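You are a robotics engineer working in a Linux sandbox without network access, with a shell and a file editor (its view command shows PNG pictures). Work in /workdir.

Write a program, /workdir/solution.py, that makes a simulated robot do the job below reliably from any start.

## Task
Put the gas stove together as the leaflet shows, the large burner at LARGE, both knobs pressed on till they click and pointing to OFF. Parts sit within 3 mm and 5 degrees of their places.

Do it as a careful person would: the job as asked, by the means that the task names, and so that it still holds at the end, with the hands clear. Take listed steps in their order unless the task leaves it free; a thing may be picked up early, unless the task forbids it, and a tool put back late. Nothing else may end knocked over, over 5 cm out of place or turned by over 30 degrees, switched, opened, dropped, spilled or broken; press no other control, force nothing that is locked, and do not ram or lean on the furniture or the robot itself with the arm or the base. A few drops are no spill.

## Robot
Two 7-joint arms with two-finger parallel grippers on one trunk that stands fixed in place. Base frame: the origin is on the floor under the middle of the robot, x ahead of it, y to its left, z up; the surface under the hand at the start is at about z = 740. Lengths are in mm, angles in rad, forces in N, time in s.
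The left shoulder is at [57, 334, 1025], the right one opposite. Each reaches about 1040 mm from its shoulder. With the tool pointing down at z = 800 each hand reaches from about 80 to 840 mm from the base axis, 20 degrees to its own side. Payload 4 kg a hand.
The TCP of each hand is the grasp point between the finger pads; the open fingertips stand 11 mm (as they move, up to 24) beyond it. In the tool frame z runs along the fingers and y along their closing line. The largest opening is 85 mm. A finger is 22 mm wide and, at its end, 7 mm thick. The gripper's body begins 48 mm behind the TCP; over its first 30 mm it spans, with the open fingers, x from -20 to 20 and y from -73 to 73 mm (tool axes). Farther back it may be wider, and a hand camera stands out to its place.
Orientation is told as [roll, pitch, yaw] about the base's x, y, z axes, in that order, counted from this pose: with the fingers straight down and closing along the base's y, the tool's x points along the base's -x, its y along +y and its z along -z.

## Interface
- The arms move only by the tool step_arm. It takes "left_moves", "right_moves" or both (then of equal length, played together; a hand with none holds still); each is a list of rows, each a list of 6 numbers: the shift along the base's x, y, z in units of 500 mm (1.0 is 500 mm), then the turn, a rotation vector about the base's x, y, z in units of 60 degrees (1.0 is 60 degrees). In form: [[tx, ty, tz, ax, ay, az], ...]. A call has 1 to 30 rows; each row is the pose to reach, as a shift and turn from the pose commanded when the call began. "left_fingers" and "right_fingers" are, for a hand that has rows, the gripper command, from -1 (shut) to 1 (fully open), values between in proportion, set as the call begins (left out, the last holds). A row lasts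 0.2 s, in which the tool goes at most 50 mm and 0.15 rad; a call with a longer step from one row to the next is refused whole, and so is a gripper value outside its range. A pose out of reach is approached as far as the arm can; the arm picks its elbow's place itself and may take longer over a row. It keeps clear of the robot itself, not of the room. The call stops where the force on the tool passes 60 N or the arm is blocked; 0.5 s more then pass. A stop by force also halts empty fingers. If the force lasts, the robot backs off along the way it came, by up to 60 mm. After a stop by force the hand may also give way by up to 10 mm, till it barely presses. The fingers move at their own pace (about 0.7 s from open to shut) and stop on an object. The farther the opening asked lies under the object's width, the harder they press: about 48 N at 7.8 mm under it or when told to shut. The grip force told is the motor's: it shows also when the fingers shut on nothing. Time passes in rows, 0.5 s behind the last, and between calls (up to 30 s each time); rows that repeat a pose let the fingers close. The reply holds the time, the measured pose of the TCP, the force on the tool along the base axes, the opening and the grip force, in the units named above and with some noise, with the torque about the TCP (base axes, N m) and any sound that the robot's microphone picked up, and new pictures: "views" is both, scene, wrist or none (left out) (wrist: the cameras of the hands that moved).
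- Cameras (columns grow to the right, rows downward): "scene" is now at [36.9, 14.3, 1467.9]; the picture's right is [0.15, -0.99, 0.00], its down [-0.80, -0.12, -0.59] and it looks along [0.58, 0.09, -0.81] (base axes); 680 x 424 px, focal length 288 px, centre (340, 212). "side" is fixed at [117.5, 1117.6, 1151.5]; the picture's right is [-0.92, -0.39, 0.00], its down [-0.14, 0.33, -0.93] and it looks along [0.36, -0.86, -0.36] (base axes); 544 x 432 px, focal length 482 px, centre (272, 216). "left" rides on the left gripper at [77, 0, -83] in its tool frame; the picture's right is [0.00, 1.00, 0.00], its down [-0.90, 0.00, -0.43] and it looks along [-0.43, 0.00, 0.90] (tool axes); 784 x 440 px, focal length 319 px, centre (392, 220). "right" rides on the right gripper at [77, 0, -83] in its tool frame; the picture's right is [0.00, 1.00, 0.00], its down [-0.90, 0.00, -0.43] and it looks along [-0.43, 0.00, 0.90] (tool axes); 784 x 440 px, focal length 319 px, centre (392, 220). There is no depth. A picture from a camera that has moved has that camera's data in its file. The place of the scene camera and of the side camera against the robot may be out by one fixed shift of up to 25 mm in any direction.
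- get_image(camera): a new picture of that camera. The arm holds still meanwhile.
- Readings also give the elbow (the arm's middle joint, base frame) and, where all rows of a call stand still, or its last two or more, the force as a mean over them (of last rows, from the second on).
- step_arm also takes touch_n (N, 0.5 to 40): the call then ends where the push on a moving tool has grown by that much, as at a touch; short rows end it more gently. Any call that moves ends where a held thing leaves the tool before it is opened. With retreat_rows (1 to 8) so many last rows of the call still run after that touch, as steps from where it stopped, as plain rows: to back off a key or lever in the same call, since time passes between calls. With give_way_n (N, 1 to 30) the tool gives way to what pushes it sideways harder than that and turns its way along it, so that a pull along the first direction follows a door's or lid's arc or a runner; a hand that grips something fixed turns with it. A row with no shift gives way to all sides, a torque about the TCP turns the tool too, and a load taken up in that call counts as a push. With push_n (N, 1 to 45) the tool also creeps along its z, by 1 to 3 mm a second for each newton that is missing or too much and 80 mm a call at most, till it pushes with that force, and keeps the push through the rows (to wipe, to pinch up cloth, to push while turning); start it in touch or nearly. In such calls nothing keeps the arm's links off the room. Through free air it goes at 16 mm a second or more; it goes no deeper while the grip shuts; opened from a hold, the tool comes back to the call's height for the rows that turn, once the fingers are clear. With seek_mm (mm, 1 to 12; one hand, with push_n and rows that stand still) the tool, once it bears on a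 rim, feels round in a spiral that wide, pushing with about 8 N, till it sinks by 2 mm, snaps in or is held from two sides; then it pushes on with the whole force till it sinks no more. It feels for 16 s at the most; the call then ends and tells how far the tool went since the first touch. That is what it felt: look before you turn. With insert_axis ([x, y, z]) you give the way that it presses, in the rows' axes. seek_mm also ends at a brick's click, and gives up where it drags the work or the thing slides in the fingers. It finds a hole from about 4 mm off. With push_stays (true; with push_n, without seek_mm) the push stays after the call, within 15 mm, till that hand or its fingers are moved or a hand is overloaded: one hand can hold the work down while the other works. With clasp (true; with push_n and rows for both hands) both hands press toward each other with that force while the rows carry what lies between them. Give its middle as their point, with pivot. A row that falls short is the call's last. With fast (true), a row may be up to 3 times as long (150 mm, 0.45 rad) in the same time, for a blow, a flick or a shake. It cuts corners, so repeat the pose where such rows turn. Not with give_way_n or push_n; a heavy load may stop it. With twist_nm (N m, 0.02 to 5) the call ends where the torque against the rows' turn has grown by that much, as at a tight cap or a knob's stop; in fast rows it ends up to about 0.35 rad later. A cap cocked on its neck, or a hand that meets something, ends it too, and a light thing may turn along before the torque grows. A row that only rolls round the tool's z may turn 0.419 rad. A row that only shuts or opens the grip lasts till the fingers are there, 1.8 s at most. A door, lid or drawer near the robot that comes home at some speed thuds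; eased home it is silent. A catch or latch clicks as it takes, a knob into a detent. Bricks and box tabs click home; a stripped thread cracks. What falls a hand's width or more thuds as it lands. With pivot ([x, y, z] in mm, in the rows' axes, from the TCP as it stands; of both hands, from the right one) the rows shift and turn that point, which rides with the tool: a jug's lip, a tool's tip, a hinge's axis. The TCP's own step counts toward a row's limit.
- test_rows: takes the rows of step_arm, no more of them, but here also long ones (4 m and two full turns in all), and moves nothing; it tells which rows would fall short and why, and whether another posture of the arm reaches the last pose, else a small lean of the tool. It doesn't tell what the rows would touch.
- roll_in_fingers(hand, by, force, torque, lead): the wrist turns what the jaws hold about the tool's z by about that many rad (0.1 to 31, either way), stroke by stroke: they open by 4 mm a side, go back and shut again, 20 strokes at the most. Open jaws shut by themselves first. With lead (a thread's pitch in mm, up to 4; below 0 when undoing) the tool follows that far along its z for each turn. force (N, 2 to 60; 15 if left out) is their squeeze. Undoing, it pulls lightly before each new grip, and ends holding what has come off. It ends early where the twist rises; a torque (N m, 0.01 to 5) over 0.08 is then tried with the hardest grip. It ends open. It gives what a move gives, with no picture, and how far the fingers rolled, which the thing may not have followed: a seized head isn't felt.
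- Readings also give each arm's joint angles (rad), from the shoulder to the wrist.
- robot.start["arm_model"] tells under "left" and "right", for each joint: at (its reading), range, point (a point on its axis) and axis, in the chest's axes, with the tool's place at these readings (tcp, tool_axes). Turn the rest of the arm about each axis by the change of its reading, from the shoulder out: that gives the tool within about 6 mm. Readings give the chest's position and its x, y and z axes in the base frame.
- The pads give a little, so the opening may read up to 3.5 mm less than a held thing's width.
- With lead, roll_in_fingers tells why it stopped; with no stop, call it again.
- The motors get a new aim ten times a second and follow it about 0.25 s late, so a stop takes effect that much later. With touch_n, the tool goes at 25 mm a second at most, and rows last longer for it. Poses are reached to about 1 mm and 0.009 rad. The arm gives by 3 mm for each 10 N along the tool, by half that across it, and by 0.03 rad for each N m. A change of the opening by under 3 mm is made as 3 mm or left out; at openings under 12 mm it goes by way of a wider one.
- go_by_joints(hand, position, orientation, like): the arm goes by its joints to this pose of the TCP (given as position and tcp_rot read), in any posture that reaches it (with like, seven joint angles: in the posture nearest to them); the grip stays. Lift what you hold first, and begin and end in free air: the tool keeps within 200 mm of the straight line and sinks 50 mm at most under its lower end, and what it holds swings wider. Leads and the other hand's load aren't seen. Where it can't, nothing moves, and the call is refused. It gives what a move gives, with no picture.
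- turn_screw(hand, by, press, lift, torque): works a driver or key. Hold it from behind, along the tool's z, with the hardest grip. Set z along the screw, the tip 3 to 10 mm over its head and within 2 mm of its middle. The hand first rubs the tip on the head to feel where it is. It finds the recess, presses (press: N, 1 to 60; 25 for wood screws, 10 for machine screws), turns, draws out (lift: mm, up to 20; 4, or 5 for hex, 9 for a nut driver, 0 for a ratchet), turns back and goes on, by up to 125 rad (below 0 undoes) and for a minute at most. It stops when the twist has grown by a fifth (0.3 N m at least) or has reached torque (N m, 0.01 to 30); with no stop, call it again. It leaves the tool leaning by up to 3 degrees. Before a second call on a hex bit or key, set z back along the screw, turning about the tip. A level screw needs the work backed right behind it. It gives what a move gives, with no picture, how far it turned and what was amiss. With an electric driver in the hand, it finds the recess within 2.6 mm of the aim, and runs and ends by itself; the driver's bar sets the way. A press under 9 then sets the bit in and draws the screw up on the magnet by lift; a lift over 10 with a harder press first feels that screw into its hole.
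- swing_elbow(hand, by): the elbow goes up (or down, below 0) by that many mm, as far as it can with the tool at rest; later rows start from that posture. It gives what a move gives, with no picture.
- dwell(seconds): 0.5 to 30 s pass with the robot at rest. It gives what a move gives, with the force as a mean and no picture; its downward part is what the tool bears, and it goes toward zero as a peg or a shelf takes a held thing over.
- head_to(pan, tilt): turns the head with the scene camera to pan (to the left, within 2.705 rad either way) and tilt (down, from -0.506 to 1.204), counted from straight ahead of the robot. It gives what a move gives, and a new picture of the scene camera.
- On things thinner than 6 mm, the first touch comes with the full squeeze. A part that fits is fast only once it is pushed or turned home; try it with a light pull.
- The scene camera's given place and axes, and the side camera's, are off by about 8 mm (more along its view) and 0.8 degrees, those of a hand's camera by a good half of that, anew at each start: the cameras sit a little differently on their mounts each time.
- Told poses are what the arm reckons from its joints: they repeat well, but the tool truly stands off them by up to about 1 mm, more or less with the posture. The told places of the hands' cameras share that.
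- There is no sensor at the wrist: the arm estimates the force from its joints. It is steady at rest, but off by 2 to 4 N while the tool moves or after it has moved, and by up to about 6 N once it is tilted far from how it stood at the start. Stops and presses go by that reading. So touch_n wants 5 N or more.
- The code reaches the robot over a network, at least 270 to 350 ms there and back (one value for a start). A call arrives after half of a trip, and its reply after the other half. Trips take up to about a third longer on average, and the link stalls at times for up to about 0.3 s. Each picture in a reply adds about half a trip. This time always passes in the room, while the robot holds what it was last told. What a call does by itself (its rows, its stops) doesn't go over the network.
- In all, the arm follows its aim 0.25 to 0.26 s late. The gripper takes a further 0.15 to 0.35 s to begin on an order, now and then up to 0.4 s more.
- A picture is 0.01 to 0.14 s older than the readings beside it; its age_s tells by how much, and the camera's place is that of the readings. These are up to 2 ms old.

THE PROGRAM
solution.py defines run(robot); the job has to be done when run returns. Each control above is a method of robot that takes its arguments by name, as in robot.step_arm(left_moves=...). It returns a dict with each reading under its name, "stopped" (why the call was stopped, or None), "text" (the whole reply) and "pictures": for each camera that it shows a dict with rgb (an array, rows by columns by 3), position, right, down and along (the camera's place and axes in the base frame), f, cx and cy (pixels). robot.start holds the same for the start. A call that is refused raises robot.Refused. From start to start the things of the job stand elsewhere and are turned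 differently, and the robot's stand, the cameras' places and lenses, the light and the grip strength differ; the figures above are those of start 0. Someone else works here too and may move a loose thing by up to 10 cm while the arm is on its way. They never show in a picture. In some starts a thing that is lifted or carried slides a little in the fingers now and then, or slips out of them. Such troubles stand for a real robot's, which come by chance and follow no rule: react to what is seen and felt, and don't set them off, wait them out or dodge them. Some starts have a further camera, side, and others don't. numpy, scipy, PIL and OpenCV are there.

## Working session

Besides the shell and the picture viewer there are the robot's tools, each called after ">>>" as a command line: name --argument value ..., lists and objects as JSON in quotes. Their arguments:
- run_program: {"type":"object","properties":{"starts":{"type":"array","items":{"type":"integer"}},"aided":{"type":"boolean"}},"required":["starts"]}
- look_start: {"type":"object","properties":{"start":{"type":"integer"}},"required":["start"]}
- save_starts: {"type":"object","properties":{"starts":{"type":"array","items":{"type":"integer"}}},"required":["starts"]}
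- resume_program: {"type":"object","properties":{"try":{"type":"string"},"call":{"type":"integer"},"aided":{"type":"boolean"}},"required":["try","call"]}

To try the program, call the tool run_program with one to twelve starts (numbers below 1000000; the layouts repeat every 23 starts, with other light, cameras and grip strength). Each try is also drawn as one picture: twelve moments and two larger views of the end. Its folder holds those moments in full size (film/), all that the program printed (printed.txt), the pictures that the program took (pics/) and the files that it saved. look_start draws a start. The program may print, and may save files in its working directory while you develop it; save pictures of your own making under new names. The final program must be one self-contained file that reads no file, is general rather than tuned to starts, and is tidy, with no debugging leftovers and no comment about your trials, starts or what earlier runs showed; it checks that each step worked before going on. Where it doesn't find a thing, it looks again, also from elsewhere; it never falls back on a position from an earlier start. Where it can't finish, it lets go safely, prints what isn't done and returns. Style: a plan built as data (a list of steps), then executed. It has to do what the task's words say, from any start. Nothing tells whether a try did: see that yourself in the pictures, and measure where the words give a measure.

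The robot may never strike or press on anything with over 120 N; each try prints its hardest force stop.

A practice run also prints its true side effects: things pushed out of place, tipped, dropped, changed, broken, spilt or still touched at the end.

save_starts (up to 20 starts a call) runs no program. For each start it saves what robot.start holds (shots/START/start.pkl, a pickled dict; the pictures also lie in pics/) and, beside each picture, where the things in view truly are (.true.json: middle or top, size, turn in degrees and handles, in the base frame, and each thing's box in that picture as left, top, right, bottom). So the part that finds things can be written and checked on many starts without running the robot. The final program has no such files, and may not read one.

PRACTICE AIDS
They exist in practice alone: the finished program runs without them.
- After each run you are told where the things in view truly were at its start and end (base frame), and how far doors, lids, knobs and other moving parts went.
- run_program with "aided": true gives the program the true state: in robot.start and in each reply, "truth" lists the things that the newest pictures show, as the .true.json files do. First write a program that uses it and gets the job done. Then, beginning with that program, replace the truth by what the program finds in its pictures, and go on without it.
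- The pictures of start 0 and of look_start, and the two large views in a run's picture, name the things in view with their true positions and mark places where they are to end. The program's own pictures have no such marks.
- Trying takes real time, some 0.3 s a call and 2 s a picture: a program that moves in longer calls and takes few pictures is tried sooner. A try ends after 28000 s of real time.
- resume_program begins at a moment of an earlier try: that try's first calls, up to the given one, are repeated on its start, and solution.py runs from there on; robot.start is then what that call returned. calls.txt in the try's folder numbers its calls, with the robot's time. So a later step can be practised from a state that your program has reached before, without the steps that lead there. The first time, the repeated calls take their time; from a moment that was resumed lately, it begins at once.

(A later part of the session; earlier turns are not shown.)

```bash
cd /workdir && cat build.sh && wc -l src/*.py dev/*.py && cat src/10_geometry.py src/20_vision.py
```

```text
#!/bin/bash
cd /workdir
if [ "$1" = final ]; then cat src/*.py | grep -v '#DEV$' > solution.py; else cat src/*.py dev/spy.py > solution.py; fi
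python3 -c "import ast;ast.parse(open('solution.py').read())" && wc -l solution.py
  281 src/10_geometry.py
  326 src/20_vision.py
  158 src/30_stove.py
  144 src/40_hand.py
  165 src/50_plan.py
  446 src/60_job.py
   34 dev/base.py
   14 dev/cal1.py
   47 dev/cal2.py
   13 dev/lib.py
   35 dev/meas.py
   59 dev/spy.py
   22 dev/t_find.py
   13 dev/t_stove.py
   27 dev/util.py
   16 dev/v6.py
 1800 total
"""Puts the gas stove together as its leaflet shows.

The plan is a list of steps, one for each part. Lengths are in mm, angles in rad, forces in N.
"""
from dataclasses import dataclass, field

import cv2
import numpy as np
from scipy.optimize import least_squares
from scipy.spatial.transform import Rotation

UP = np.array([0.0, 0.0, 1.0])
TABLE_Z = 740.0


# ---------------------------------------------------------------------------------------------
# Poses
# ---------------------------------------------------------------------------------------------

def vec(*values):
    return np.array(values, float)


def norm(v):
    return float(np.linalg.norm(v))


def wrap(angle, period=2 * np.pi):
    return (angle + period / 2) % period - period / 2


def turn(rotvec):
    return Rotation.from_rotvec(rotvec).as_matrix()


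def rotvec_of(matrix):
    return Rotation.from_matrix(matrix).as_rotvec()


def turn_between(a, b):
    """The smallest turn that brings the unit vector a to b."""
    axis = np.cross(a, b)
    if norm(axis) < 1e-9:
        return np.eye(3) if a @ b > 0 else turn(vec(np.pi, 0, 0))
    return turn(axis / norm(axis) * np.arctan2(norm(axis), a @ b))


def heading(angle):
    return vec(np.cos(angle), np.sin(angle), 0)


class Pose:
    """A place p with axes R."""

    def __init__(self, p, R=None):
        self.p = np.array(p, float)
        self.R = np.eye(3) if R is None else R

    def __matmul__(self, other):
        return Pose(self.out(other.p), self.R @ other.R)

    def inverse(self):
        return Pose(-self.R.T @ self.p, self.R.T)

    def out(self, points):
        return np.asarray(points, float) @ self.R.T + self.p

    def into(self, points):
        return (np.asarray(points, float) - self.p) @ self.R

    def shifted(self, by):
        return Pose(self.p + by, self.R)

    def at_height(self, z):
        return Pose(vec(self.p[0], self.p[1], z), self.R)

    @property
    def yaw(self):
        return float(np.arctan2(self.R[1, 0], self.R[0, 0]))

    @property
    def tilt(self):
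        return float(np.arccos(np.clip(self.R[2, 2], -1, 1)))


def flat_pose(p, yaw=0.0):
    return Pose(p, turn(UP * yaw))


# ---------------------------------------------------------------------------------------------
# Shapes of the parts: origin in the middle of the underside, z up
# ---------------------------------------------------------------------------------------------

@dataclass
class Tube:
    inner: float
    outer: float
    bottom: float
    top: float
    flare: float = 0.0

    def holds(self, points, shrink):
        z = points[..., 2]
        r = np.hypot(points[..., 0], points[..., 1]) - self.flare * (z - self.bottom)
        inner = self.inner + shrink if self.inner else -1
        return (r > inner) & (r < self.outer - shrink) & (z > self.bottom + shrink) & (z < self.top - shrink)


@dataclass
class Block:
    low: tuple
    high: tuple
    yaw: float = 0.0

    def holds(self, points, shrink):
        local = points @ turn(UP * self.yaw)
        return np.all((local > vec(*self.low) + shrink) & (local < vec(*self.high) - shrink), axis=-1)

    def corners(self):
        grid = np.stack(np.meshgrid(*zip(self.low, self.high), indexing='ij'), -1).reshape(-1, 3)
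        return grid @ turn(UP * self.yaw).T

    def distance(self, points):
        """Signed distance of points from a block that is not turned."""
        beyond = np.maximum(vec(*self.low) - points, points - vec(*self.high))
        return np.linalg.norm(np.maximum(beyond, 0), axis=-1) + np.minimum(beyond.max(-1), 0)


def circle(radius, z):
    """Points and tangents along a round edge."""
    a = np.linspace(0, 2 * np.pi, int(np.clip(radius * 2.4, 20, 120)), endpoint=False)
    return np.stack([radius * np.cos(a), radius * np.sin(a), z + 0 * a, -np.sin(a), np.cos(a), 0 * a], 1)


def line(a, b, yaw=0.0, spacing=3.0):
    """Points and tangents along a straight edge."""
    a, b = turn(UP * yaw) @ vec(*a), turn(UP * yaw) @ vec(*b)
    count = max(2, int(norm(b - a) / spacing))
    along = (np.arange(count)[:, None] + 0.5) / count
    return np.hstack([a + along * (b - a), np.tile((b - a) / norm(b - a), (count, 1))])


@dataclass(eq=False)
class Shape:
    name: str
    colour: str
    radius: float
    height: float
    solids: list
    edges: list
    period: float = 0.0     # the turn after which the part looks the same; 0 for a round one
    _clouds: dict = field(default_factory=dict)

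    def __post_init__(self):
        self.edges = np.vstack(self.edges)

    def holds(self, points, shrink=0.0):
        return np.any([solid.holds(points, shrink) for solid in self.solids], axis=0)

    def cloud(self, spacing):
        """Points on the skin of the part, about that far apart."""
        if spacing not in self._clouds:
            side = np.arange(0.5, self.radius, 1.0)
            side = np.r_[-side, side]
            grid = np.stack(np.meshgrid(side, side, np.arange(0.5, self.height, 1.0)), -1).reshape(-1, 3)
            grid = grid[self.holds(grid)]
            grid = grid[~self.holds(grid, 1.1)]
            outward = grid[np.argsort(-np.linalg.norm(grid, axis=1))]
            self._clouds[spacing] = outward[np.unique(np.floor(outward / spacing), axis=0, return_index=True)[1]]
        return self._clouds[spacing]


def cup_shape(name, r):
    return Shape(name, 'grey', r, 35,
                 [Tube(18.75, 23, 0, 14.5), Tube(0, r, 14, 19), Tube(15, r - 9, 18, 25), Tube(0, 8, 18, 35)],
                 [circle(r - 0.4, 18.6), circle(r - 0.4, 14.4), circle(r - 9.4, 24.6), circle(15.4, 24.6),
                  circle(7.4, 34.6), circle(23, 0)])


def flame_ring_shape(name, r):
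    return Shape(name, 'brass', r, 15, [Tube(r - 8.25, r, 0, 15)],
                 [circle(r - 0.3, 14.7), circle(r - 8, 14.7), circle(r - 0.3, 0.3), circle(r - 8, 0.3)])


def lid_shape(name, r):
    return Shape(name, 'dark', r, 11, [Tube(14, r, 7, 11), Tube(14, r - 10, 0, 8)],
                 [circle(r - 0.3, 10.7), circle(r - 0.3, 7.3), circle(14.4, 10.6), circle(14.2, 0.3),
                  circle(r - 10.3, 0.3)])


def support_shape():
    solids, edges = [Tube(77.5, 82.5, 0, 10)], [circle(r, z) for r in (77.7, 82.3) for z in (0.2, 9.8)]
    for yaw in np.pi / 4 + np.arange(4) * np.pi / 2:
        solids += [Block((78, -2.5, 10), (91, 2.5, 66), yaw), Block((40, -2.5, 53), (80, 2.5, 66), yaw)]
        for y in (-2.3, 2.3):
            edges += [line((42, y, 65.8), (89, y, 65.8), yaw), line((42, y, 53.2), (76, y, 53.2), yaw),
                      line((90.8, y, 14), (90.8, y, 64), yaw), line((78.2, y, 14), (78.2, y, 51), yaw)]
    return Shape('pan support', 'dark', 92, 66, solids, edges, np.pi / 2)


def knob_shape():
    """The white mark on the fin points along x."""
    edges = [circle(18.8, 0.3), circle(18.7, 13.7)]
    for side in (-1, 1):
        edges += [line((-17, 4.6 * side, 27.6), (17, 4.6 * side, 27.6)),
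                  line((18.6 * side, -4, 27.6), (18.6 * side, 4, 27.6)),
                  line((4, 1.5 * side, 28), (17, 1.5 * side, 28), spacing=1.0)]
    return Shape('knob', 'dark', 19.5, 28, [Tube(0, 19, 0, 14), Block((-19, -5, 13), (19, 5, 28))], edges, 2 * np.pi)


TRAY = Shape('drip tray', 'grey', 76, 14, [Tube(18.75, 68.5, 0, 2), Tube(64.9, 68.4, 0, 14, 0.54)],
             [circle(75.8, 13.9), circle(72.6, 14), circle(66, 2), circle(18.7, 1.5)])
CUP = {'LARGE': cup_shape('large burner cup', 34), 'SMALL': cup_shape('small burner cup', 28)}
BURNER = Shape('centre burner', 'brass', 13, 34, [Tube(0, 13, 0, 31), Tube(0, 10.5, 30, 34)],
               [circle(10, 34), circle(13, 31), circle(12.8, 0.2)])
FLAME_RING = {'LARGE': flame_ring_shape('large flame ring', 34), 'SMALL': flame_ring_shape('small flame ring', 28)}
LID = {'LARGE': lid_shape('large burner lid', 35), 'SMALL': lid_shape('small burner lid', 29)}
SUPPORT = support_shape()
KNOB_RING = Shape('knob ring', 'red', 24, 8, [Tube(9.25, 24, 0, 8)],
                  [circle(23.7, 7.7), circle(23.7, 0.3), circle(9.7, 7.7), circle(9.3, 0.3)])
KNOB = knob_shape()
SHAPES = [TRAY, *CUP.values(), BURNER, *FLAME_RING.values(), *LID.values(), SUPPORT, KNOB_RING, KNOB]

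POST = Shape('burner post', 'grey', 18, 16, [Tube(0, 18, 0, 14.5), Tube(0, 16.5, 14, 16)], [circle(11, 16)])
SPINDLE = Shape('spindle', 'brass', 8.5, 20, [Tube(0, 8.5, 0, 8), Tube(0, 3, 7, 20)],
                [circle(2.6, 19.7), circle(3, 8), circle(8.1, 7.7)])

# The stove's frame: on its top, midway between the burner posts, x to the back (where OFF is).
STOVE_HEIGHT = 70.0
STOVE_BODY = Block((-185, -260, -STOVE_HEIGHT), (115, 260, 0))
GAS_PIPE = Block((115, -206, -50), (152, -194, -30))
POST_AT = {side: vec(0, 135 * side, 0) for side in (1, -1)}
SPINDLE_AT = {side: vec(-143, 60 * side, 0) for side in (1, -1)}
LABEL_AT = {side: vec(-133, 185 * side, 0) for side in (1, -1)}
STOVE_MARKS = [mark for side in (1, -1) for mark in (      # place, colour, radius of a disc as large
    (vec(0, 135 * side, 16), 'dark', 11.0), (vec(-107.2, 60 * side, 0), 'dark', 2.0),
    (vec(-138.8, 60 * side + 36, 0), 'red', 5.6), (vec(-172.7, 60 * side, 0), 'red', 2.6))]

# The leaflet's frame: in the middle of its lower edge, x to the back.
LEAFLET_HALF_WIDTH = 210.0
LEAFLET_TOP = vec(150, 0, 263)


@dataclass(eq=False)
class Thing:
    shape: Shape
    pose: Pose
    score: float = 1.0


# ---------------------------------------------------------------------------------------------
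# The gripper, in tool axes
# ---------------------------------------------------------------------------------------------

CAMERA_AT = vec(77, 0, -83)
CAMERA_ALONG = vec(-0.431, 0, 0.902)
FINGERS_DOWN = np.diag([-1.0, 1.0, -1.0])


def tool_axes(roll, pitch, yaw):
    return Rotation.from_euler('xyz', [roll, pitch, yaw]).as_matrix() @ FINGERS_DOWN


def fingertip(opening):
    """How far the fingertips stand beyond the TCP."""
    return float(np.sqrt(57.15 ** 2 - (opening / 2 - 5.7) ** 2) - 32.8)


def finger_blocks(opening):
    t, h = fingertip(opening), opening / 2
    blocks = []
    for x, near, far, back, front in ((11, h, h + 7.5, t - 38, t), (9, h, h + 14, t - 40, t - 6),
                                      (15, max(h - 8, 0), h + 31, t - 58, t - 38),
                                      (20, max(h - 25, 0), min(73, h + 48), -62, t - 54)):
        blocks += [Block((-x, near, back), (x, far, front)), Block((-x, -far, back), (x, -near, front))]
    return blocks


BODY_BLOCKS = [Block((-20, -42, -105), (20, 42, -48)), Block((-20, -73, -100), (20, 73, -60)),
               Block((-44, -44, -350), (44, 44, -103)), Block((40, -18, -125), (98, 18, -78)),
               Block((-60, -22, -125), (-38, 22, -83)), Block((30, -50, -178), (82, 50, -138))]


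# ---------------------------------------------------------------------------------------------
# Pictures
# ---------------------------------------------------------------------------------------------

def sample(image, uv, method=cv2.INTER_LINEAR):
    """The picture's values at the places uv (any shape, last axis column and row); 0 outside."""
    flat = np.clip(uv.reshape(-1, 2), -9, 9999).astype(np.float32)
    count = len(flat)
    flat = np.vstack([flat, np.zeros((1024 - count % 1024, 2), np.float32)]).reshape(-1, 1024, 2)
    values = cv2.remap(image, flat, None, method)
    return values.reshape(-1, *image.shape[2:])[:count].reshape(*uv.shape[:-1], *image.shape[2:])


def disc(radius):
    return cv2.getStructuringElement(cv2.MORPH_ELLIPSE, (2 * radius + 1, 2 * radius + 1))


def table_colour(rgb):
    """The colour of the green table top in this picture, or None if little of it shows."""
    small = cv2.resize(rgb, None, fx=0.25, fy=0.25, interpolation=cv2.INTER_AREA).reshape(-1, 3) + 1.0
    green = np.log(small[:, 1] ** 2 / (small[:, 0] * small[:, 2])) / 2
    chosen = small[(green > 0.12) & (small[:, 1] > small[:, 0] * 1.04) & (small[:, 1] > 50)]
    return np.median(chosen, axis=0) if len(chosen) > 0.04 * len(small) else None


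class View:
    """A picture with the true pose of its camera; `free` marks what the robot does not hide."""

    def __init__(self, picture, mount=None, table=None):
        self.rgb = np.asarray(picture['rgb'])
        self.f, self.centre = picture['f'], vec(picture['cx'], picture['cy']) - 0.5
        axes = np.stack([picture['right'], picture['down'], picture['along']], 1).astype(float)
        self.told = Pose(picture['position'], turn(rotvec_of(axes)))
        self.camera = self.told if mount is None else self.told @ mount
        self.free = np.zeros(self.rgb.shape[:2], np.uint8)
        self.free[2:-2, 2:-2] = 1
        seen = table_colour(self.rgb)
        self.table = seen if seen is not None else table
        self.tone = cv2.GaussianBlur(np.sqrt(self.rgb.astype(np.float32) + 4), (0, 0), 0.6)
        self._colours = None

    def project(self, points):
        local = self.camera.into(points)
        return self.centre + self.f * local[..., :2] / np.maximum(local[..., 2:], 1.0)

    def shows(self, points):
        return sample(self.free, self.project(points), cv2.INTER_NEAREST) > 0

    def outline(self, corners, margin):
        """Mask of the convex body with these corners."""
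        mask = np.zeros_like(self.free)
        pairs = corners[:, None, None] + np.linspace(0, 1, 9)[:, None] * (corners[None] - corners[:, None])[:, :, None]
        points = pairs.reshape(-1, 3)
        points = points[self.camera.into(points)[:, 2] > 8]
        if len(points) > 2:
            cv2.fillConvexPoly(mask, cv2.convexHull(np.round(self.project(points)).astype(np.int32)), 1)
        return cv2.dilate(mask, disc(margin)) if margin else mask

    def hide(self, pose, blocks, margin):
        for block in blocks:
            self.free &= 1 - self.outline(pose.out(block.corners()), margin)

    def colour(self, name):
        """How far each pixel belongs to a colour class (0 to 1), judged against the table's green."""
        if self._colours is None:
            table = vec(115, 140, 115) if self.table is None else self.table
            relative = np.log((cv2.GaussianBlur(self.rgb.astype(np.float32), (0, 0), 0.7) + 6) / (table + 6))
            relative = relative.astype(np.float32)
            red, blue = relative[..., 0] - relative[..., 1], relative[..., 2] - relative[..., 1]
            light = relative.mean(-1)
            dip = light - cv2.morphologyEx(light, cv2.MORPH_CLOSE, disc(11))
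            is_red = (red > 0.45) & (blue > -0.2)
            brass = (red - blue > 0.38) & (red > 0.12) & ~is_red
            plain = ~is_red & ~brass
            neutral = plain & (red + blue > 0.2)
            black = plain & ((light < -1.0) | ((dip < -0.4) & (light < -0.45)))
            self._colours = {'red': is_red, 'brass': brass, 'green': plain & ~neutral & ~black,
                             'dark': np.maximum(black, neutral * np.clip(-light / 0.4, 0, 1)),
                             'grey': neutral * np.clip((light + 1.1) / 0.6, 0, 1)}
        return self._colours[name].astype(np.float32)


def square(centre, half, step, R=None):
    """A level grid of points round centre."""
    side = np.arange(-np.ceil(half / step), np.ceil(half / step) + 1) * step
    grid = np.stack([*np.meshgrid(side, side, indexing='ij'), np.zeros((len(side),) * 2)], -1)
    return Pose(centre, R).out(grid)


# ---------------------------------------------------------------------------------------------
# Fitting a shape to the edges in a picture
# ---------------------------------------------------------------------------------------------

EDGE_STRONG = 0.22      # change of tone per pixel


def hidden_by(thing, points, eye):
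    """Which points the thing hides from the eye."""
    local = thing.pose.into(points)
    rays = thing.pose.into(eye) - local
    rays /= np.linalg.norm(rays, axis=1, keepdims=True)
    middle = UP * thing.shape.height / 2
    reach = np.hypot(thing.shape.radius, thing.shape.height / 2)
    nearest = ((middle - local) * rays).sum(1, keepdims=True)
    along = np.maximum(nearest + np.arange(-reach, reach, 1.0), 0.8)
    return thing.shape.holds(local[:, None] + along[..., None] * rays[:, None], 0.45).any(1)


def visible_edges(view, thing, others=()):
    """The thing's edge points that the view shows (in the thing's frame), and their normals in the picture."""
    edges = thing.shape.edges
    points = thing.pose.out(edges[:, :3])
    keep = view.shows(points)
    for blocker in (thing, *others):
        if keep.any():
            keep[keep] = ~hidden_by(blocker, points[keep], view.camera.p)
    edges, points = edges[keep], points[keep]
    tangents = view.project(points + 0.5 * edges[:, 3:] @ thing.pose.R.T) - view.project(points)
    tangents /= np.linalg.norm(tangents, axis=1, keepdims=True) + 1e-9
    return edges[:, :3], np.stack([-tangents[:, 1], tangents[:, 0]], 1)


def edge_strength(view, uv, normals):
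    step = sample(view.tone, uv + 0.6 * normals) - sample(view.tone, uv - 0.6 * normals)
    return np.sqrt((step ** 2).mean(-1)) / 1.2


def best_shift(view, thing, shifts, others=()):
    """The shift of the thing that lays its edges best on the picture's, and how well (0 to 1)."""
    points, normals = visible_edges(view, thing, others)
    if len(points) < 12:
        return np.zeros(3), 0.0
    every = max(1, len(points) // 160)
    uv = view.project(thing.pose.out(points[::every])[None] + shifts[:, None])
    scores = np.tanh(edge_strength(view, uv, normals[::every]) / (2 * EDGE_STRONG)).mean(1)
    return shifts[scores.argmax()], float(scores.max())


def nearest_edges(view, uv, normals, reach):
    """For each point, how far along its normal the picture has an edge, and that edge's strength."""
    offsets = np.arange(-reach - 0.5, reach + 0.6, 0.5)
    tangents = np.stack([normals[:, 1], -normals[:, 0]], 1)
    places = uv[:, None] + offsets[:, None] * normals[:, None]
    strength = np.mean([edge_strength(view, places + side * tangents[:, None], normals[:, None])
                        for side in (-1, 0, 1)], axis=0)
    left, middle, right = strength[:, :-2], strength[:, 1:-1], strength[:, 2:]
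    peaks = np.where((middle >= left) & (middle > right), middle, 0)
    index = (np.sqrt(peaks) * np.exp(-0.5 * (offsets[1:-1] / reach) ** 2)).argmax(1)
    rows = np.arange(len(uv))
    a, b, c = left[rows, index], middle[rows, index], right[rows, index]
    fine = np.clip(0.5 * (a - c) / np.minimum(a - 2 * b + c, -1e-6), -0.5, 0.5)
    return offsets[1:-1][index] + 0.5 * fine, peaks[rows, index]


def fit_edges(views, thing, spread, others=(), frame=None, reaches=(3.0, 2.0, 1.5, 1.5)):
    """Refines the thing's pose on the edges in the views.

    spread holds how far it may shift and turn, along and about the axes of frame. The score of the
    result is the share of its visible edges that the pictures bear out.
    """
    frame = np.eye(3) if frame is None else frame
    spread, pivot = np.asarray(spread, float), thing.pose.out(UP * thing.shape.height / 2)

    def moved(x):
        R = turn(frame @ (x[3:] * spread[3:]))
        return Pose(pivot + frame @ (x[:3] * spread[:3]) + R @ (thing.pose.p - pivot), R @ thing.pose.R)

    x, score = np.zeros(6), 0.0
    for reach in reaches:
        pose, slopes, errors, strengths = moved(x), [], [], []
        nudged = [moved(x + 0.01 * axis) for axis in np.eye(6)]
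        for view in views:
            points, normals = visible_edges(view, Thing(thing.shape, pose), others)
            if len(points):
                uv = view.project(pose.out(points))
                error, strength = nearest_edges(view, uv, normals, reach)
                slopes.append(np.stack([((view.project(n.out(points)) - uv) * normals).sum(1) / 0.01
                                        for n in nudged], 1))
                errors.append(error)
                strengths.append(strength)
        if sum(map(len, errors)) < 12:
            return Thing(thing.shape, thing.pose, 0.0)
        slopes, errors, strengths = np.vstack(slopes), np.concatenate(errors), np.concatenate(strengths)
        trust = np.clip(strengths / EDGE_STRONG - 0.35, 0, 1.5)
        step = np.zeros(6)
        for _ in range(6):
            weights = trust / (1 + ((errors - slopes @ step) / (0.35 * reach)) ** 2)
            step = np.linalg.solve(slopes.T @ (weights[:, None] * slopes) + np.eye(6),
                                   slopes.T @ (weights * errors) - x)
        x = x + step
        score = float(np.mean((np.abs(errors - slopes @ step) < 0.9) & (strengths > 0.6 * EDGE_STRONG)))
    return Thing(thing.shape, moved(x), score)


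def knob_direction(view, pose):
    """The knob's pose turned about its axis so that x points to the white mark; None if none shows."""
    angles = np.arange(0, 2 * np.pi, 0.04)
    radii = np.arange(5.0, 16.1, 1.0)
    spokes = np.stack([np.outer(np.cos(angles), radii), np.outer(np.sin(angles), radii),
                       np.full((len(angles), len(radii)), KNOB.height)], -1)
    points = pose.out(spokes)
    light = sample(view.tone, view.project(points)).min(-1) * view.shows(points)
    spoke = light.mean(1)
    contrast = spoke - np.maximum(np.roll(spoke, 11), np.roll(spoke, -11))
    if contrast.max() < 1.2:
        return None
    near = np.maximum(contrast - 0.5 * contrast.max(), 0) * (np.abs(wrap(angles - angles[contrast.argmax()])) < 0.5)
    angle = np.arctan2(near @ np.sin(angles), near @ np.cos(angles))
    return Pose(pose.p, pose.R @ turn(UP * angle))


# ---------------------------------------------------------------------------------------------
# Finding parts by colour and outline
# ---------------------------------------------------------------------------------------------

CELL = 2.0


@dataclass
class Floor:
    """A level surface that parts may lie on, as one view shows it."""
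    view: View
    z: float
    colour: str
    free: np.ndarray


def match_outline(floor, thing, search):
    """Slides the thing's outline over the picture; gives the place where its colour fits best."""
    view = floor.view
    eye, points = view.camera.p, thing.pose.out(thing.shape.cloud(1.0))
    shadow = eye + (points - eye) * ((eye[2] - floor.z) / (eye[2] - points[:, 2]))[:, None]
    centre = vec(*(shadow[:, :2].min(0) + shadow[:, :2].max(0)) / 2, floor.z)
    half = int(np.abs(shadow - centre)[:, :2].max() / CELL) + 5
    size = 2 * half + 1
    fine = np.zeros((3 * size, 3 * size), np.uint8)
    cells = np.round((shadow - centre)[:, :2] * 3 / CELL).astype(int) + 3 * half + 1
    fine[cells[:, 0], cells[:, 1]] = 1
    fine = cv2.morphologyEx(fine, cv2.MORPH_CLOSE, np.ones((3, 3), np.uint8))
    body, halo = (cv2.resize(mask.astype(np.float32), (size, size), interpolation=cv2.INTER_AREA)
                  for mask in (fine, cv2.dilate(fine, disc(10)) - cv2.dilate(fine, disc(3))))
    steps = int(search / CELL)
    uv = view.project(square(centre, (half + steps) * CELL - 0.01, CELL))
    seen = sample(floor.free, uv, cv2.INTER_NEAREST).astype(np.float32)
    own = sample(view.colour(thing.shape.colour), uv) * seen
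    foreign = (1 - sample(view.colour(floor.colour), uv)) * seen

    def share(image, kernel, least):
        return (cv2.matchTemplate(image, kernel, cv2.TM_CCORR)
                / np.maximum(cv2.matchTemplate(seen, kernel, cv2.TM_CCORR), least * kernel.sum()))

    scores = share(own, body, 0.75) - 0.5 * share(own, halo, 0.3) - 0.5 * share(foreign, halo, 0.3)
    cell = np.unravel_index(scores.argmax(), scores.shape)
    shift = vec(cell[0] - steps, cell[1] - steps, 0) * CELL
    shift *= 1 - (points[:, 2].mean() - floor.z) / (eye[2] - floor.z)
    return Thing(thing.shape, thing.pose.shifted(shift), float(scores.max()))


def match_turned(floor, thing, search):
    """Like match_outline, but also tries turns of a part that is not round."""
    best = match_outline(floor, thing, search)
    if best.score < 0.25:
        return best
    step = 0.1 if thing.shape is SUPPORT else 0.5
    rounds = [np.arange(0, min(thing.shape.period, np.pi), step), (-step / 2, 0, step / 2)]
    for turns in rounds if thing.shape.period else [(0,)]:
        best = max((match_outline(floor, Thing(thing.shape, Pose(best.pose.p, turn(UP * angle) @ best.pose.R)), 10)
                    for angle in turns), key=lambda t: t.score)
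    return best


def find_parts(floor, shapes, centre, half):
    """All things of these shapes that stand on the floor within a square round centre."""
    view, found = floor.view, []
    eye = view.camera.p
    grid = square(vec(centre[0], centre[1], floor.z), half, CELL)
    uv = view.project(grid)
    steep = np.linalg.norm(grid[..., :2] - eye[:2], axis=-1) < 2.2 * (eye[2] - floor.z)
    for colour in sorted({shape.colour for shape in shapes}):
        blobs = ((sample(view.colour(colour) * floor.free, uv) > 0.5) & steep).astype(np.uint8)
        _, _, stats, middles = cv2.connectedComponentsWithStats(cv2.morphologyEx(blobs, cv2.MORPH_CLOSE, disc(1)))
        for (_, _, width, depth, area), (column, row) in zip(stats[1:], middles[1:]):
            extent = max(width, depth) * CELL
            for shape in shapes:
                if shape.colour == colour and 1.3 * shape.radius < extent < 420 and area * CELL ** 2 > 300:
                    place = grid[int(row), int(column)]
                    place = place + vec(*(eye - place)[:2], 0) * shape.height / 2 / (eye[2] - floor.z)
                    found.append(match_turned(floor, Thing(shape, Pose(place)), max(extent / 2, 14)))
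    return distinct([thing for thing in found if thing.score > 0.55])


def middle_of(thing):
    return thing.pose.out(UP * thing.shape.height / 2)


def same_place(a, b):
    if (a.shape is SUPPORT) != (b.shape is SUPPORT):
        return False
    return norm((middle_of(a) - middle_of(b))[:2]) < max(a.shape.radius, b.shape.radius) + 5


def distinct(things):
    """Of things that claim the same place, the best."""
    kept = []
    for thing in sorted(things, key=lambda t: -t.score):
        if not any(same_place(thing, other) for other in kept):
            kept.append(thing)
    return kept


ON_A_SURFACE = (3, 3, 0.05, 0.001, 0.001, 0.1)


def refine(view, thing, spread=ON_A_SURFACE, others=(), search=5.0):
    """The exact pose of a thing that stands within search of where it is thought to be."""
    shift, _ = best_shift(view, thing, square(np.zeros(3), search, 0.7).reshape(-1, 3), others)
    thing = Thing(thing.shape, thing.pose.shifted(shift))
    if thing.shape is KNOB and thing.pose.tilt < 0.5:
        pointed = knob_direction(view, thing.pose)
        if pointed is None:
            return Thing(KNOB, thing.pose, 0.0)
        shift, _ = best_shift(view, Thing(KNOB, pointed), square(np.zeros(3), 3, 0.5).reshape(-1, 3), others)
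        thing = Thing(KNOB, knob_direction(view, pointed.shifted(shift)) or pointed)
    return fit_edges([view], thing, spread, others)
```

```bash
cd /workdir && cat src/30_stove.py src/40_hand.py
```

```text
# ---------------------------------------------------------------------------------------------
# The stove, its labels and the leaflet
# ---------------------------------------------------------------------------------------------

def locate_stove(view):
    """The stove's rough pose from its pair of large red flames and the marks round them, or None."""
    z = TABLE_Z + STOVE_HEIGHT
    grid = square(vec(*view.camera.p[:2], z), 520, 1.5)
    red = (sample(view.colour('red') * view.free, view.project(grid)) > 0.5).astype(np.uint8)
    _, _, stats, middles = cv2.connectedComponentsWithStats(red)
    flames = [grid[int(round(row)), int(round(column))] for stat, (column, row) in zip(stats[1:], middles[1:])
              if 35 < stat[4] * 1.5 ** 2 < 220]
    left_flame, best, most = STOVE_MARKS[2][0], None, 3
    for a in flames:
        for b in flames:
            if abs(norm(a - b) - 120) < 8:
                R = turn(UP * (np.arctan2(*(a - b)[1::-1]) - np.pi / 2))
                stove = Pose(a - R @ left_flame, R)
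                count = len(find_marks(view, stove, 8.0))
                if count > most and abs(stove.yaw) < np.pi / 2:
                    best, most = stove, count
    return best


def find_mark(view, place, colour, radius, slack):
    """The pixel at which the view shows the middle of a mark that lies near place, or None."""
    step = 0.3
    grid = square(place, 1.8 * radius + slack, step)
    uv = view.project(grid)
    seen = sample(view.free, uv, cv2.INTER_NEAREST) > 0
    if seen.mean() < 0.5:
        return None
    patch = sample(view.rgb, uv).astype(np.float32)
    value = cv2.GaussianBlur(-patch[..., 1] if colour == 'dark' else patch[..., 0] - patch[..., 1], (0, 0), 1.2)
    ground = np.median(value[seen])
    peak = value[seen & (np.linalg.norm(grid - place, axis=-1) < slack + 0.5 * radius)].max(initial=ground)
    if peak - ground < 12:
        return None
    count, labels, stats, _ = cv2.connectedComponentsWithStats(((value > (ground + peak) / 2) | ~seen).astype(np.uint8))
    middles = []
    for index in range(1, count):
        column, row, width, height, area = stats[index]
        whole = min(column, row) > 0 and max(column + width, row + height) < len(grid) and seen[labels == index].all()
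        disc_like = area > 0.66 * width * height and max(width, height) < 1.45 * min(width, height)
        if whole and 0.55 < area * step ** 2 / (np.pi * radius ** 2) < 1.7 and (disc_like or colour == 'red'):
            middles.append(grid[labels == index].mean(0))
    middles = [middle for middle in middles if norm(middle - place) < slack]
    return view.project(min(middles, key=lambda middle: norm(middle - place))) if middles else None


def find_marks(view, stove, slack, least_radius=0.0):
    """Pairs of a mark's place on the stove and its pixel."""
    pairs = [(place, find_mark(view, stove.out(place), colour, radius, slack))
             for place, colour, radius in STOVE_MARKS if radius >= least_radius]
    return [(place, pixel) for place, pixel in pairs if pixel is not None]


def calibrate(views, stove, mount=None):
    """Fits the stove's pose, and the camera's true seat on its mount unless that is given.

    Returns both, with the mean error in pixels (infinite if too few marks were found).
    """
    mount_spread = vec(6, 6, 6, 0.012, 0.012, 0.012) * (1.0 if mount is None else 1e-3)
    mount = Pose(np.zeros(3)) if mount is None else mount

    def unpack(x):
        return mount @ Pose(x[:3], turn(x[3:6])), flat_pose(x[6:9], x[9])

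    x, error = np.r_[np.zeros(6), stove.p, stove.yaw], np.inf
    for slack, least_radius in ((20.0, 5.0), (5.0, 0.0), (2.5, 0.0)):
        seat, stove = unpack(x)
        marks = []
        for view in views:
            view.camera = view.told @ seat
            marks.append(find_marks(view, stove, slack, least_radius))
        if sum(map(len, marks)) < 2 * len(views):
            return seat, stove, np.inf

        def misfit(x):
            seat, stove = unpack(x)
            errors = [0.25 * x[:6] / mount_spread, [0.25 * (x[8] - TABLE_Z - STOVE_HEIGHT)]]
            for view, pairs in zip(views, marks):
                view.camera = view.told @ seat
                errors += [view.project(stove.out(place)) - pixel for place, pixel in pairs]
            return np.concatenate(errors)

        result = least_squares(misfit, x, loss='soft_l1', f_scale=0.4, x_scale=np.r_[mount_spread, 5, 5, 5, 0.02])
        x, error = result.x, float(np.abs(result.fun[7:]).mean())
    return *unpack(x), error


def word_picture(ink):
    """The inked part of a picture, brought to one size and contrast."""
    rows, columns = np.nonzero(ink > 0.5 * np.percentile(ink, 98))
    word = ink[rows.min():rows.max() + 1, columns.min():columns.max() + 1].astype(np.float32)
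    word = cv2.GaussianBlur(cv2.resize(word, (100, 20), interpolation=cv2.INTER_AREA), (0, 0), 1.8)
    return (word - word.mean()) / (word.std() + 1e-6)


def label_vote(views, stove):
    """Above 0 if the stove's left label reads LARGE and its right one SMALL, below 0 the other way round."""
    words = {}
    for word in ('LARGE', 'SMALL'):
        canvas = np.zeros((60, 220), np.uint8)
        cv2.putText(canvas, word, (8, 48), cv2.FONT_HERSHEY_SIMPLEX, 1.8, 255, 6)
        words[word] = word_picture(canvas)
    down, right = np.meshgrid(np.arange(-16, 16, 0.4), np.arange(-45, 45, 0.4), indexing='ij')
    vote = 0.0
    for view in views:
        for side, place in LABEL_AT.items():
            points = stove.out(place - np.stack([down, right, 0 * down], -1))
            if view.shows(points).all():
                grey = sample(view.tone, view.project(points)).mean(-1)
                seen = word_picture(cv2.morphologyEx(grey, cv2.MORPH_BLACKHAT, disc(8)) + 1e-3)
                vote += side * float((seen * (words['LARGE'] - words['SMALL'])).mean())
    return vote


def locate_leaflet(floor, stove):
    """The pose of the leaflet behind the stove, from its outline on the green table; or None."""
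    view, slope = floor.view, LEAFLET_TOP / norm(LEAFLET_TOP)
    green = (view.colour('green') - 0.5) * floor.free
    best, score = Pose(vec(*stove.out(vec(200, 0, 0))[:2], floor.z)), 0.0
    for margin, reach, step, angles in ((12, 130, 8, np.arange(-0.35, 0.36, 0.035)),
                                        (3, 12, 2, np.arange(-0.04, 0.041, 0.01))):
        inside, outside = [], []
        for y in np.linspace(-195, 195, 24):
            inside.append(vec(0, y, 0) + slope * margin)
            outside.append(vec(-margin, y, 0))
        for side in (-1, 1):
            for length in np.linspace(10, 120, 12):
                inside.append(vec(0, side * (LEAFLET_HALF_WIDTH - margin), 0) + slope * length)
                outside.append(vec(0, side * (LEAFLET_HALF_WIDTH + margin), 0) + slope * length)
        places, options = square(best.p, reach, step).reshape(-1, 1, 3), []
        for yaw in best.yaw + angles:
            there, beside = (sample(green, view.project(places + flat_pose(np.zeros(3), yaw).out(points))).mean(1)
                             for points in (inside, outside))
            index = (beside - there).argmax()
            options.append((float((beside - there)[index]), yaw, places[index, 0]))
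        score, yaw, place = max(options, key=lambda option: option[0])
        best = flat_pose(place, yaw)
    return best if score > 0.35 else None


def leaflet_corners(leaflet):
    """The wedge that the leaflet fills with its stand."""
    return leaflet.out([corner + vec(0, side * LEAFLET_HALF_WIDTH, 0) for side in (-1, 1)
                        for corner in (np.zeros(3), LEAFLET_TOP, vec(LEAFLET_TOP[0] + 20, 0, 0))])


def table_depth(floor):
    """The largest x at which the view shows the table top."""
    grid = square(vec(*floor.view.camera.p[:2], floor.z) + vec(250, 0, 0), 400, 5.0)
    green = (sample(floor.view.colour('green') * floor.free, floor.view.project(grid)) > 0.9).astype(np.uint8)
    green = cv2.morphologyEx(green, cv2.MORPH_OPEN, np.ones((9, 21), np.uint8))
    return float(grid[..., 0][green > 0].max(initial=0.0))


# ---------------------------------------------------------------------------------------------
# Moving a hand
# ---------------------------------------------------------------------------------------------

FOREARM_TO_TCP = 309.5
WRIST_REACH = (290.0, 724.0)
UPPER_ARM, FOREARM = 421.0, 314.0
REST_JOINTS = [-0.75, 0.35, -0.9, 1.75, 0.3, 1.2, 1.8]
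FREE, CARRY, GUARDED = 44.0, 28.0, 5.0      # mm for each row


class Trouble(Exception):
    """A step did not go as planned; it may be tried again."""


class Hand:
    def __init__(self, robot, name):
        self.robot, self.name = robot, name
        self.side = 1 if name == 'left' else -1
        self.shoulder = vec(*robot.start['arm_model'][name]['point'][1]) + robot.start['chest position']
        self.rest = Pose(vec(400, 490 * self.side, 1020), tool_axes(0, 0, 1.2 * self.side))
        self.mount = None       # the camera's true pose in its told frame
        self.stove = None       # the stove's pose as this arm reckons it
        self.table = None       # the table's colour in this camera
        self.held = None        # the thing in the fingers, with its pose in tool axes
        self.read(robot.start)
        self.aim = self.tool

    def read(self, reply):
        self.tool = Pose(reply[f'{self.name}_position'], tool_axes(*reply[f'{self.name}_tcp_rot']))
        self.opening = float(np.clip(reply[f'{self.name}_grip_width'], 0, 85))
        self.joints = vec(*reply[f'{self.name}_joint angles'])
        self.force = vec(*reply[f'{self.name}_ft_force'])
        self.squeeze = reply[f'{self.name}_grasp_force']

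    def wrist(self, pose):
        """Where the wrist is for this tool pose, seen from the shoulder."""
        return pose.p - FOREARM_TO_TCP * pose.R[:, 2] - self.shoulder

    def angles(self, pose):
        """Roll, pitch and yaw of the pose; the yaw is counted the way round that the last joint can go."""
        roll, pitch, yaw = Rotation.from_matrix(pose.R @ FINGERS_DOWN).as_euler('xyz')
        middle = np.arctan2(*self.wrist(pose)[1::-1]) + 2.2 * self.side
        return vec(roll, pitch, middle + wrap(yaw - middle))

    def strain(self, pose, slack=0.0):
        """How awkward the pose is for the arm: 0 when easy, infinite when out of reach."""
        wrist = self.wrist(pose)
        reach, bearing = norm(wrist), np.arctan2(wrist[1], wrist[0])
        twist = self.side * (self.angles(pose)[2] - bearing)
        if not (WRIST_REACH[0] - 15 * slack < reach < WRIST_REACH[1] + 4 * slack
                and -0.1 - 0.2 * slack < twist < 4.7 + 0.3 * slack and abs(bearing) < 1.75):
            return np.inf
        rise = np.arcsin(wrist[2] / reach) - np.arccos((FOREARM ** 2 + reach ** 2 - UPPER_ARM ** 2) / (2 * FOREARM * reach))
        bend = np.arccos(np.clip((np.cos(rise) * heading(bearing) + np.sin(rise) * UP) @ pose.R[:, 2], -1, 1))
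        if bend > 1.95 + 0.05 * slack:
            return np.inf
        return (max(0.0, reach - 700) / 30 + max(0.0, 370 - reach) / 60 + max(0.0, bend - 1.7) * 4
                + max(0.0, 0.45 - bend) * 3 + max(0.0, 0.4 - twist) + max(0.0, twist - 3.6))

    def between(self, start, goal, step, turn_step=0.13):
        """Poses on the straight way from start to goal, goal included."""
        first, last = self.angles(start), self.angles(goal)
        count = max(1, int(np.ceil(max(norm(goal.p - start.p) / step, np.abs(last - first) @ (1, 1, 1) / turn_step))))
        return [Pose(start.p + share * (goal.p - start.p), tool_axes(*(first + share * (last - first))))
                for share in np.arange(1, count + 1) / count]

    def way(self, goals, step, turn_step=0.13):
        starts = [self.aim, *goals[:-1]]
        return [pose for start, goal in zip(starts, goals) for pose in self.between(start, goal, step, turn_step)]

    def rows(self, poses):
        return [[float(v) for v in (*(pose.p - self.aim.p) / 500, *rotvec_of(pose.R @ self.aim.R.T) / (np.pi / 3))]
                for pose in poses]

    def can_reach(self, goals):
        """Asks the robot whether the arm can go through these poses from where it is."""
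        poses = self.way(goals, 400.0, 1.2)
        reply = self.robot.test_rows(**{f'{self.name}_moves': self.rows(poses[:30])})
        return 'fall short' not in reply['text']

    def play(self, poses, opening=None, **options):
        """One call of the arm through the poses."""
        if opening is not None:
            options[f'{self.name}_fingers'] = float(np.clip(opening / 42.5 - 1, -1, 1))
        reply = self.robot.step_arm(**{f'{self.name}_moves': self.rows(poses)}, **options)
        self.read(reply)
        self.aim = poses[-1]
        self.arrived = not reply['stopped'] and 'out of reach' not in reply['text']
        if not self.arrived or 'push_n' in options:
            self.aim = self.tool
        return reply

    def move(self, *goals, step=FREE, opening=None):
        """Goes through free air along straight lines; raises Trouble if it does not get there."""
        poses = self.way(goals, step, 0.13 * min(1.0, 0.3 + step / FREE))
        poses.append(poses[-1])
        while poses:
            count = 20 if len(poses) > 21 else len(poses)
            reply = self.play(poses[:count], opening)
            poses, opening = poses[count:], None
            if reply['stopped'] or (not self.arrived and norm(self.tool.p - goals[-1].p) > 3 and not poses):
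                raise Trouble(f'the {self.name} hand fell short: {reply["stopped"] or "out of reach"}')
            if poses and not self.arrived:
                poses = self.way([poses[0]], step)[:-1] + poses

    def feel(self, goal, force, step=GUARDED):
        """Goes to the goal, but stops at a touch of that force; tells whether it touched."""
        poses = self.way([goal], step)
        for first in range(0, len(poses), 30):
            reply = self.play(poses[first:first + 30], touch_n=force)
            if not self.arrived:
                return bool(reply['stopped'])
        return False

    def grip(self, opening):
        self.play([self.aim] * 5, opening)

    def go_to_rest(self):
        """From free air to the resting pose, in the arm's usual posture."""
        roll, pitch, yaw = self.angles(self.rest)
        try:
            self.read(self.robot.go_by_joints(hand=self.name, position=[float(v) for v in self.rest.p],
                                              orientation=[float(roll), float(pitch), float(yaw)], like=REST_JOINTS))
            self.aim = self.tool
        except self.robot.Refused:
            self.move(self.rest)

    def look(self):
        reply = self.robot.get_image(camera=self.name)
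        self.read(reply)
        self.aim = self.tool
        view = View(reply['pictures'][self.name], self.mount, self.table)
        view.hide(self.tool, finger_blocks(self.opening), 14 if self.mount is None else 3)
        view.tool, self.table = self.tool, view.table
        return view


def looking_at(point, distance, pitch, yaw):
    """The tool pose that has the point in the middle of the hand's picture."""
    R = tool_axes(0, pitch, yaw)
    return Pose(point - R @ (CAMERA_AT + distance * CAMERA_ALONG), R)
```

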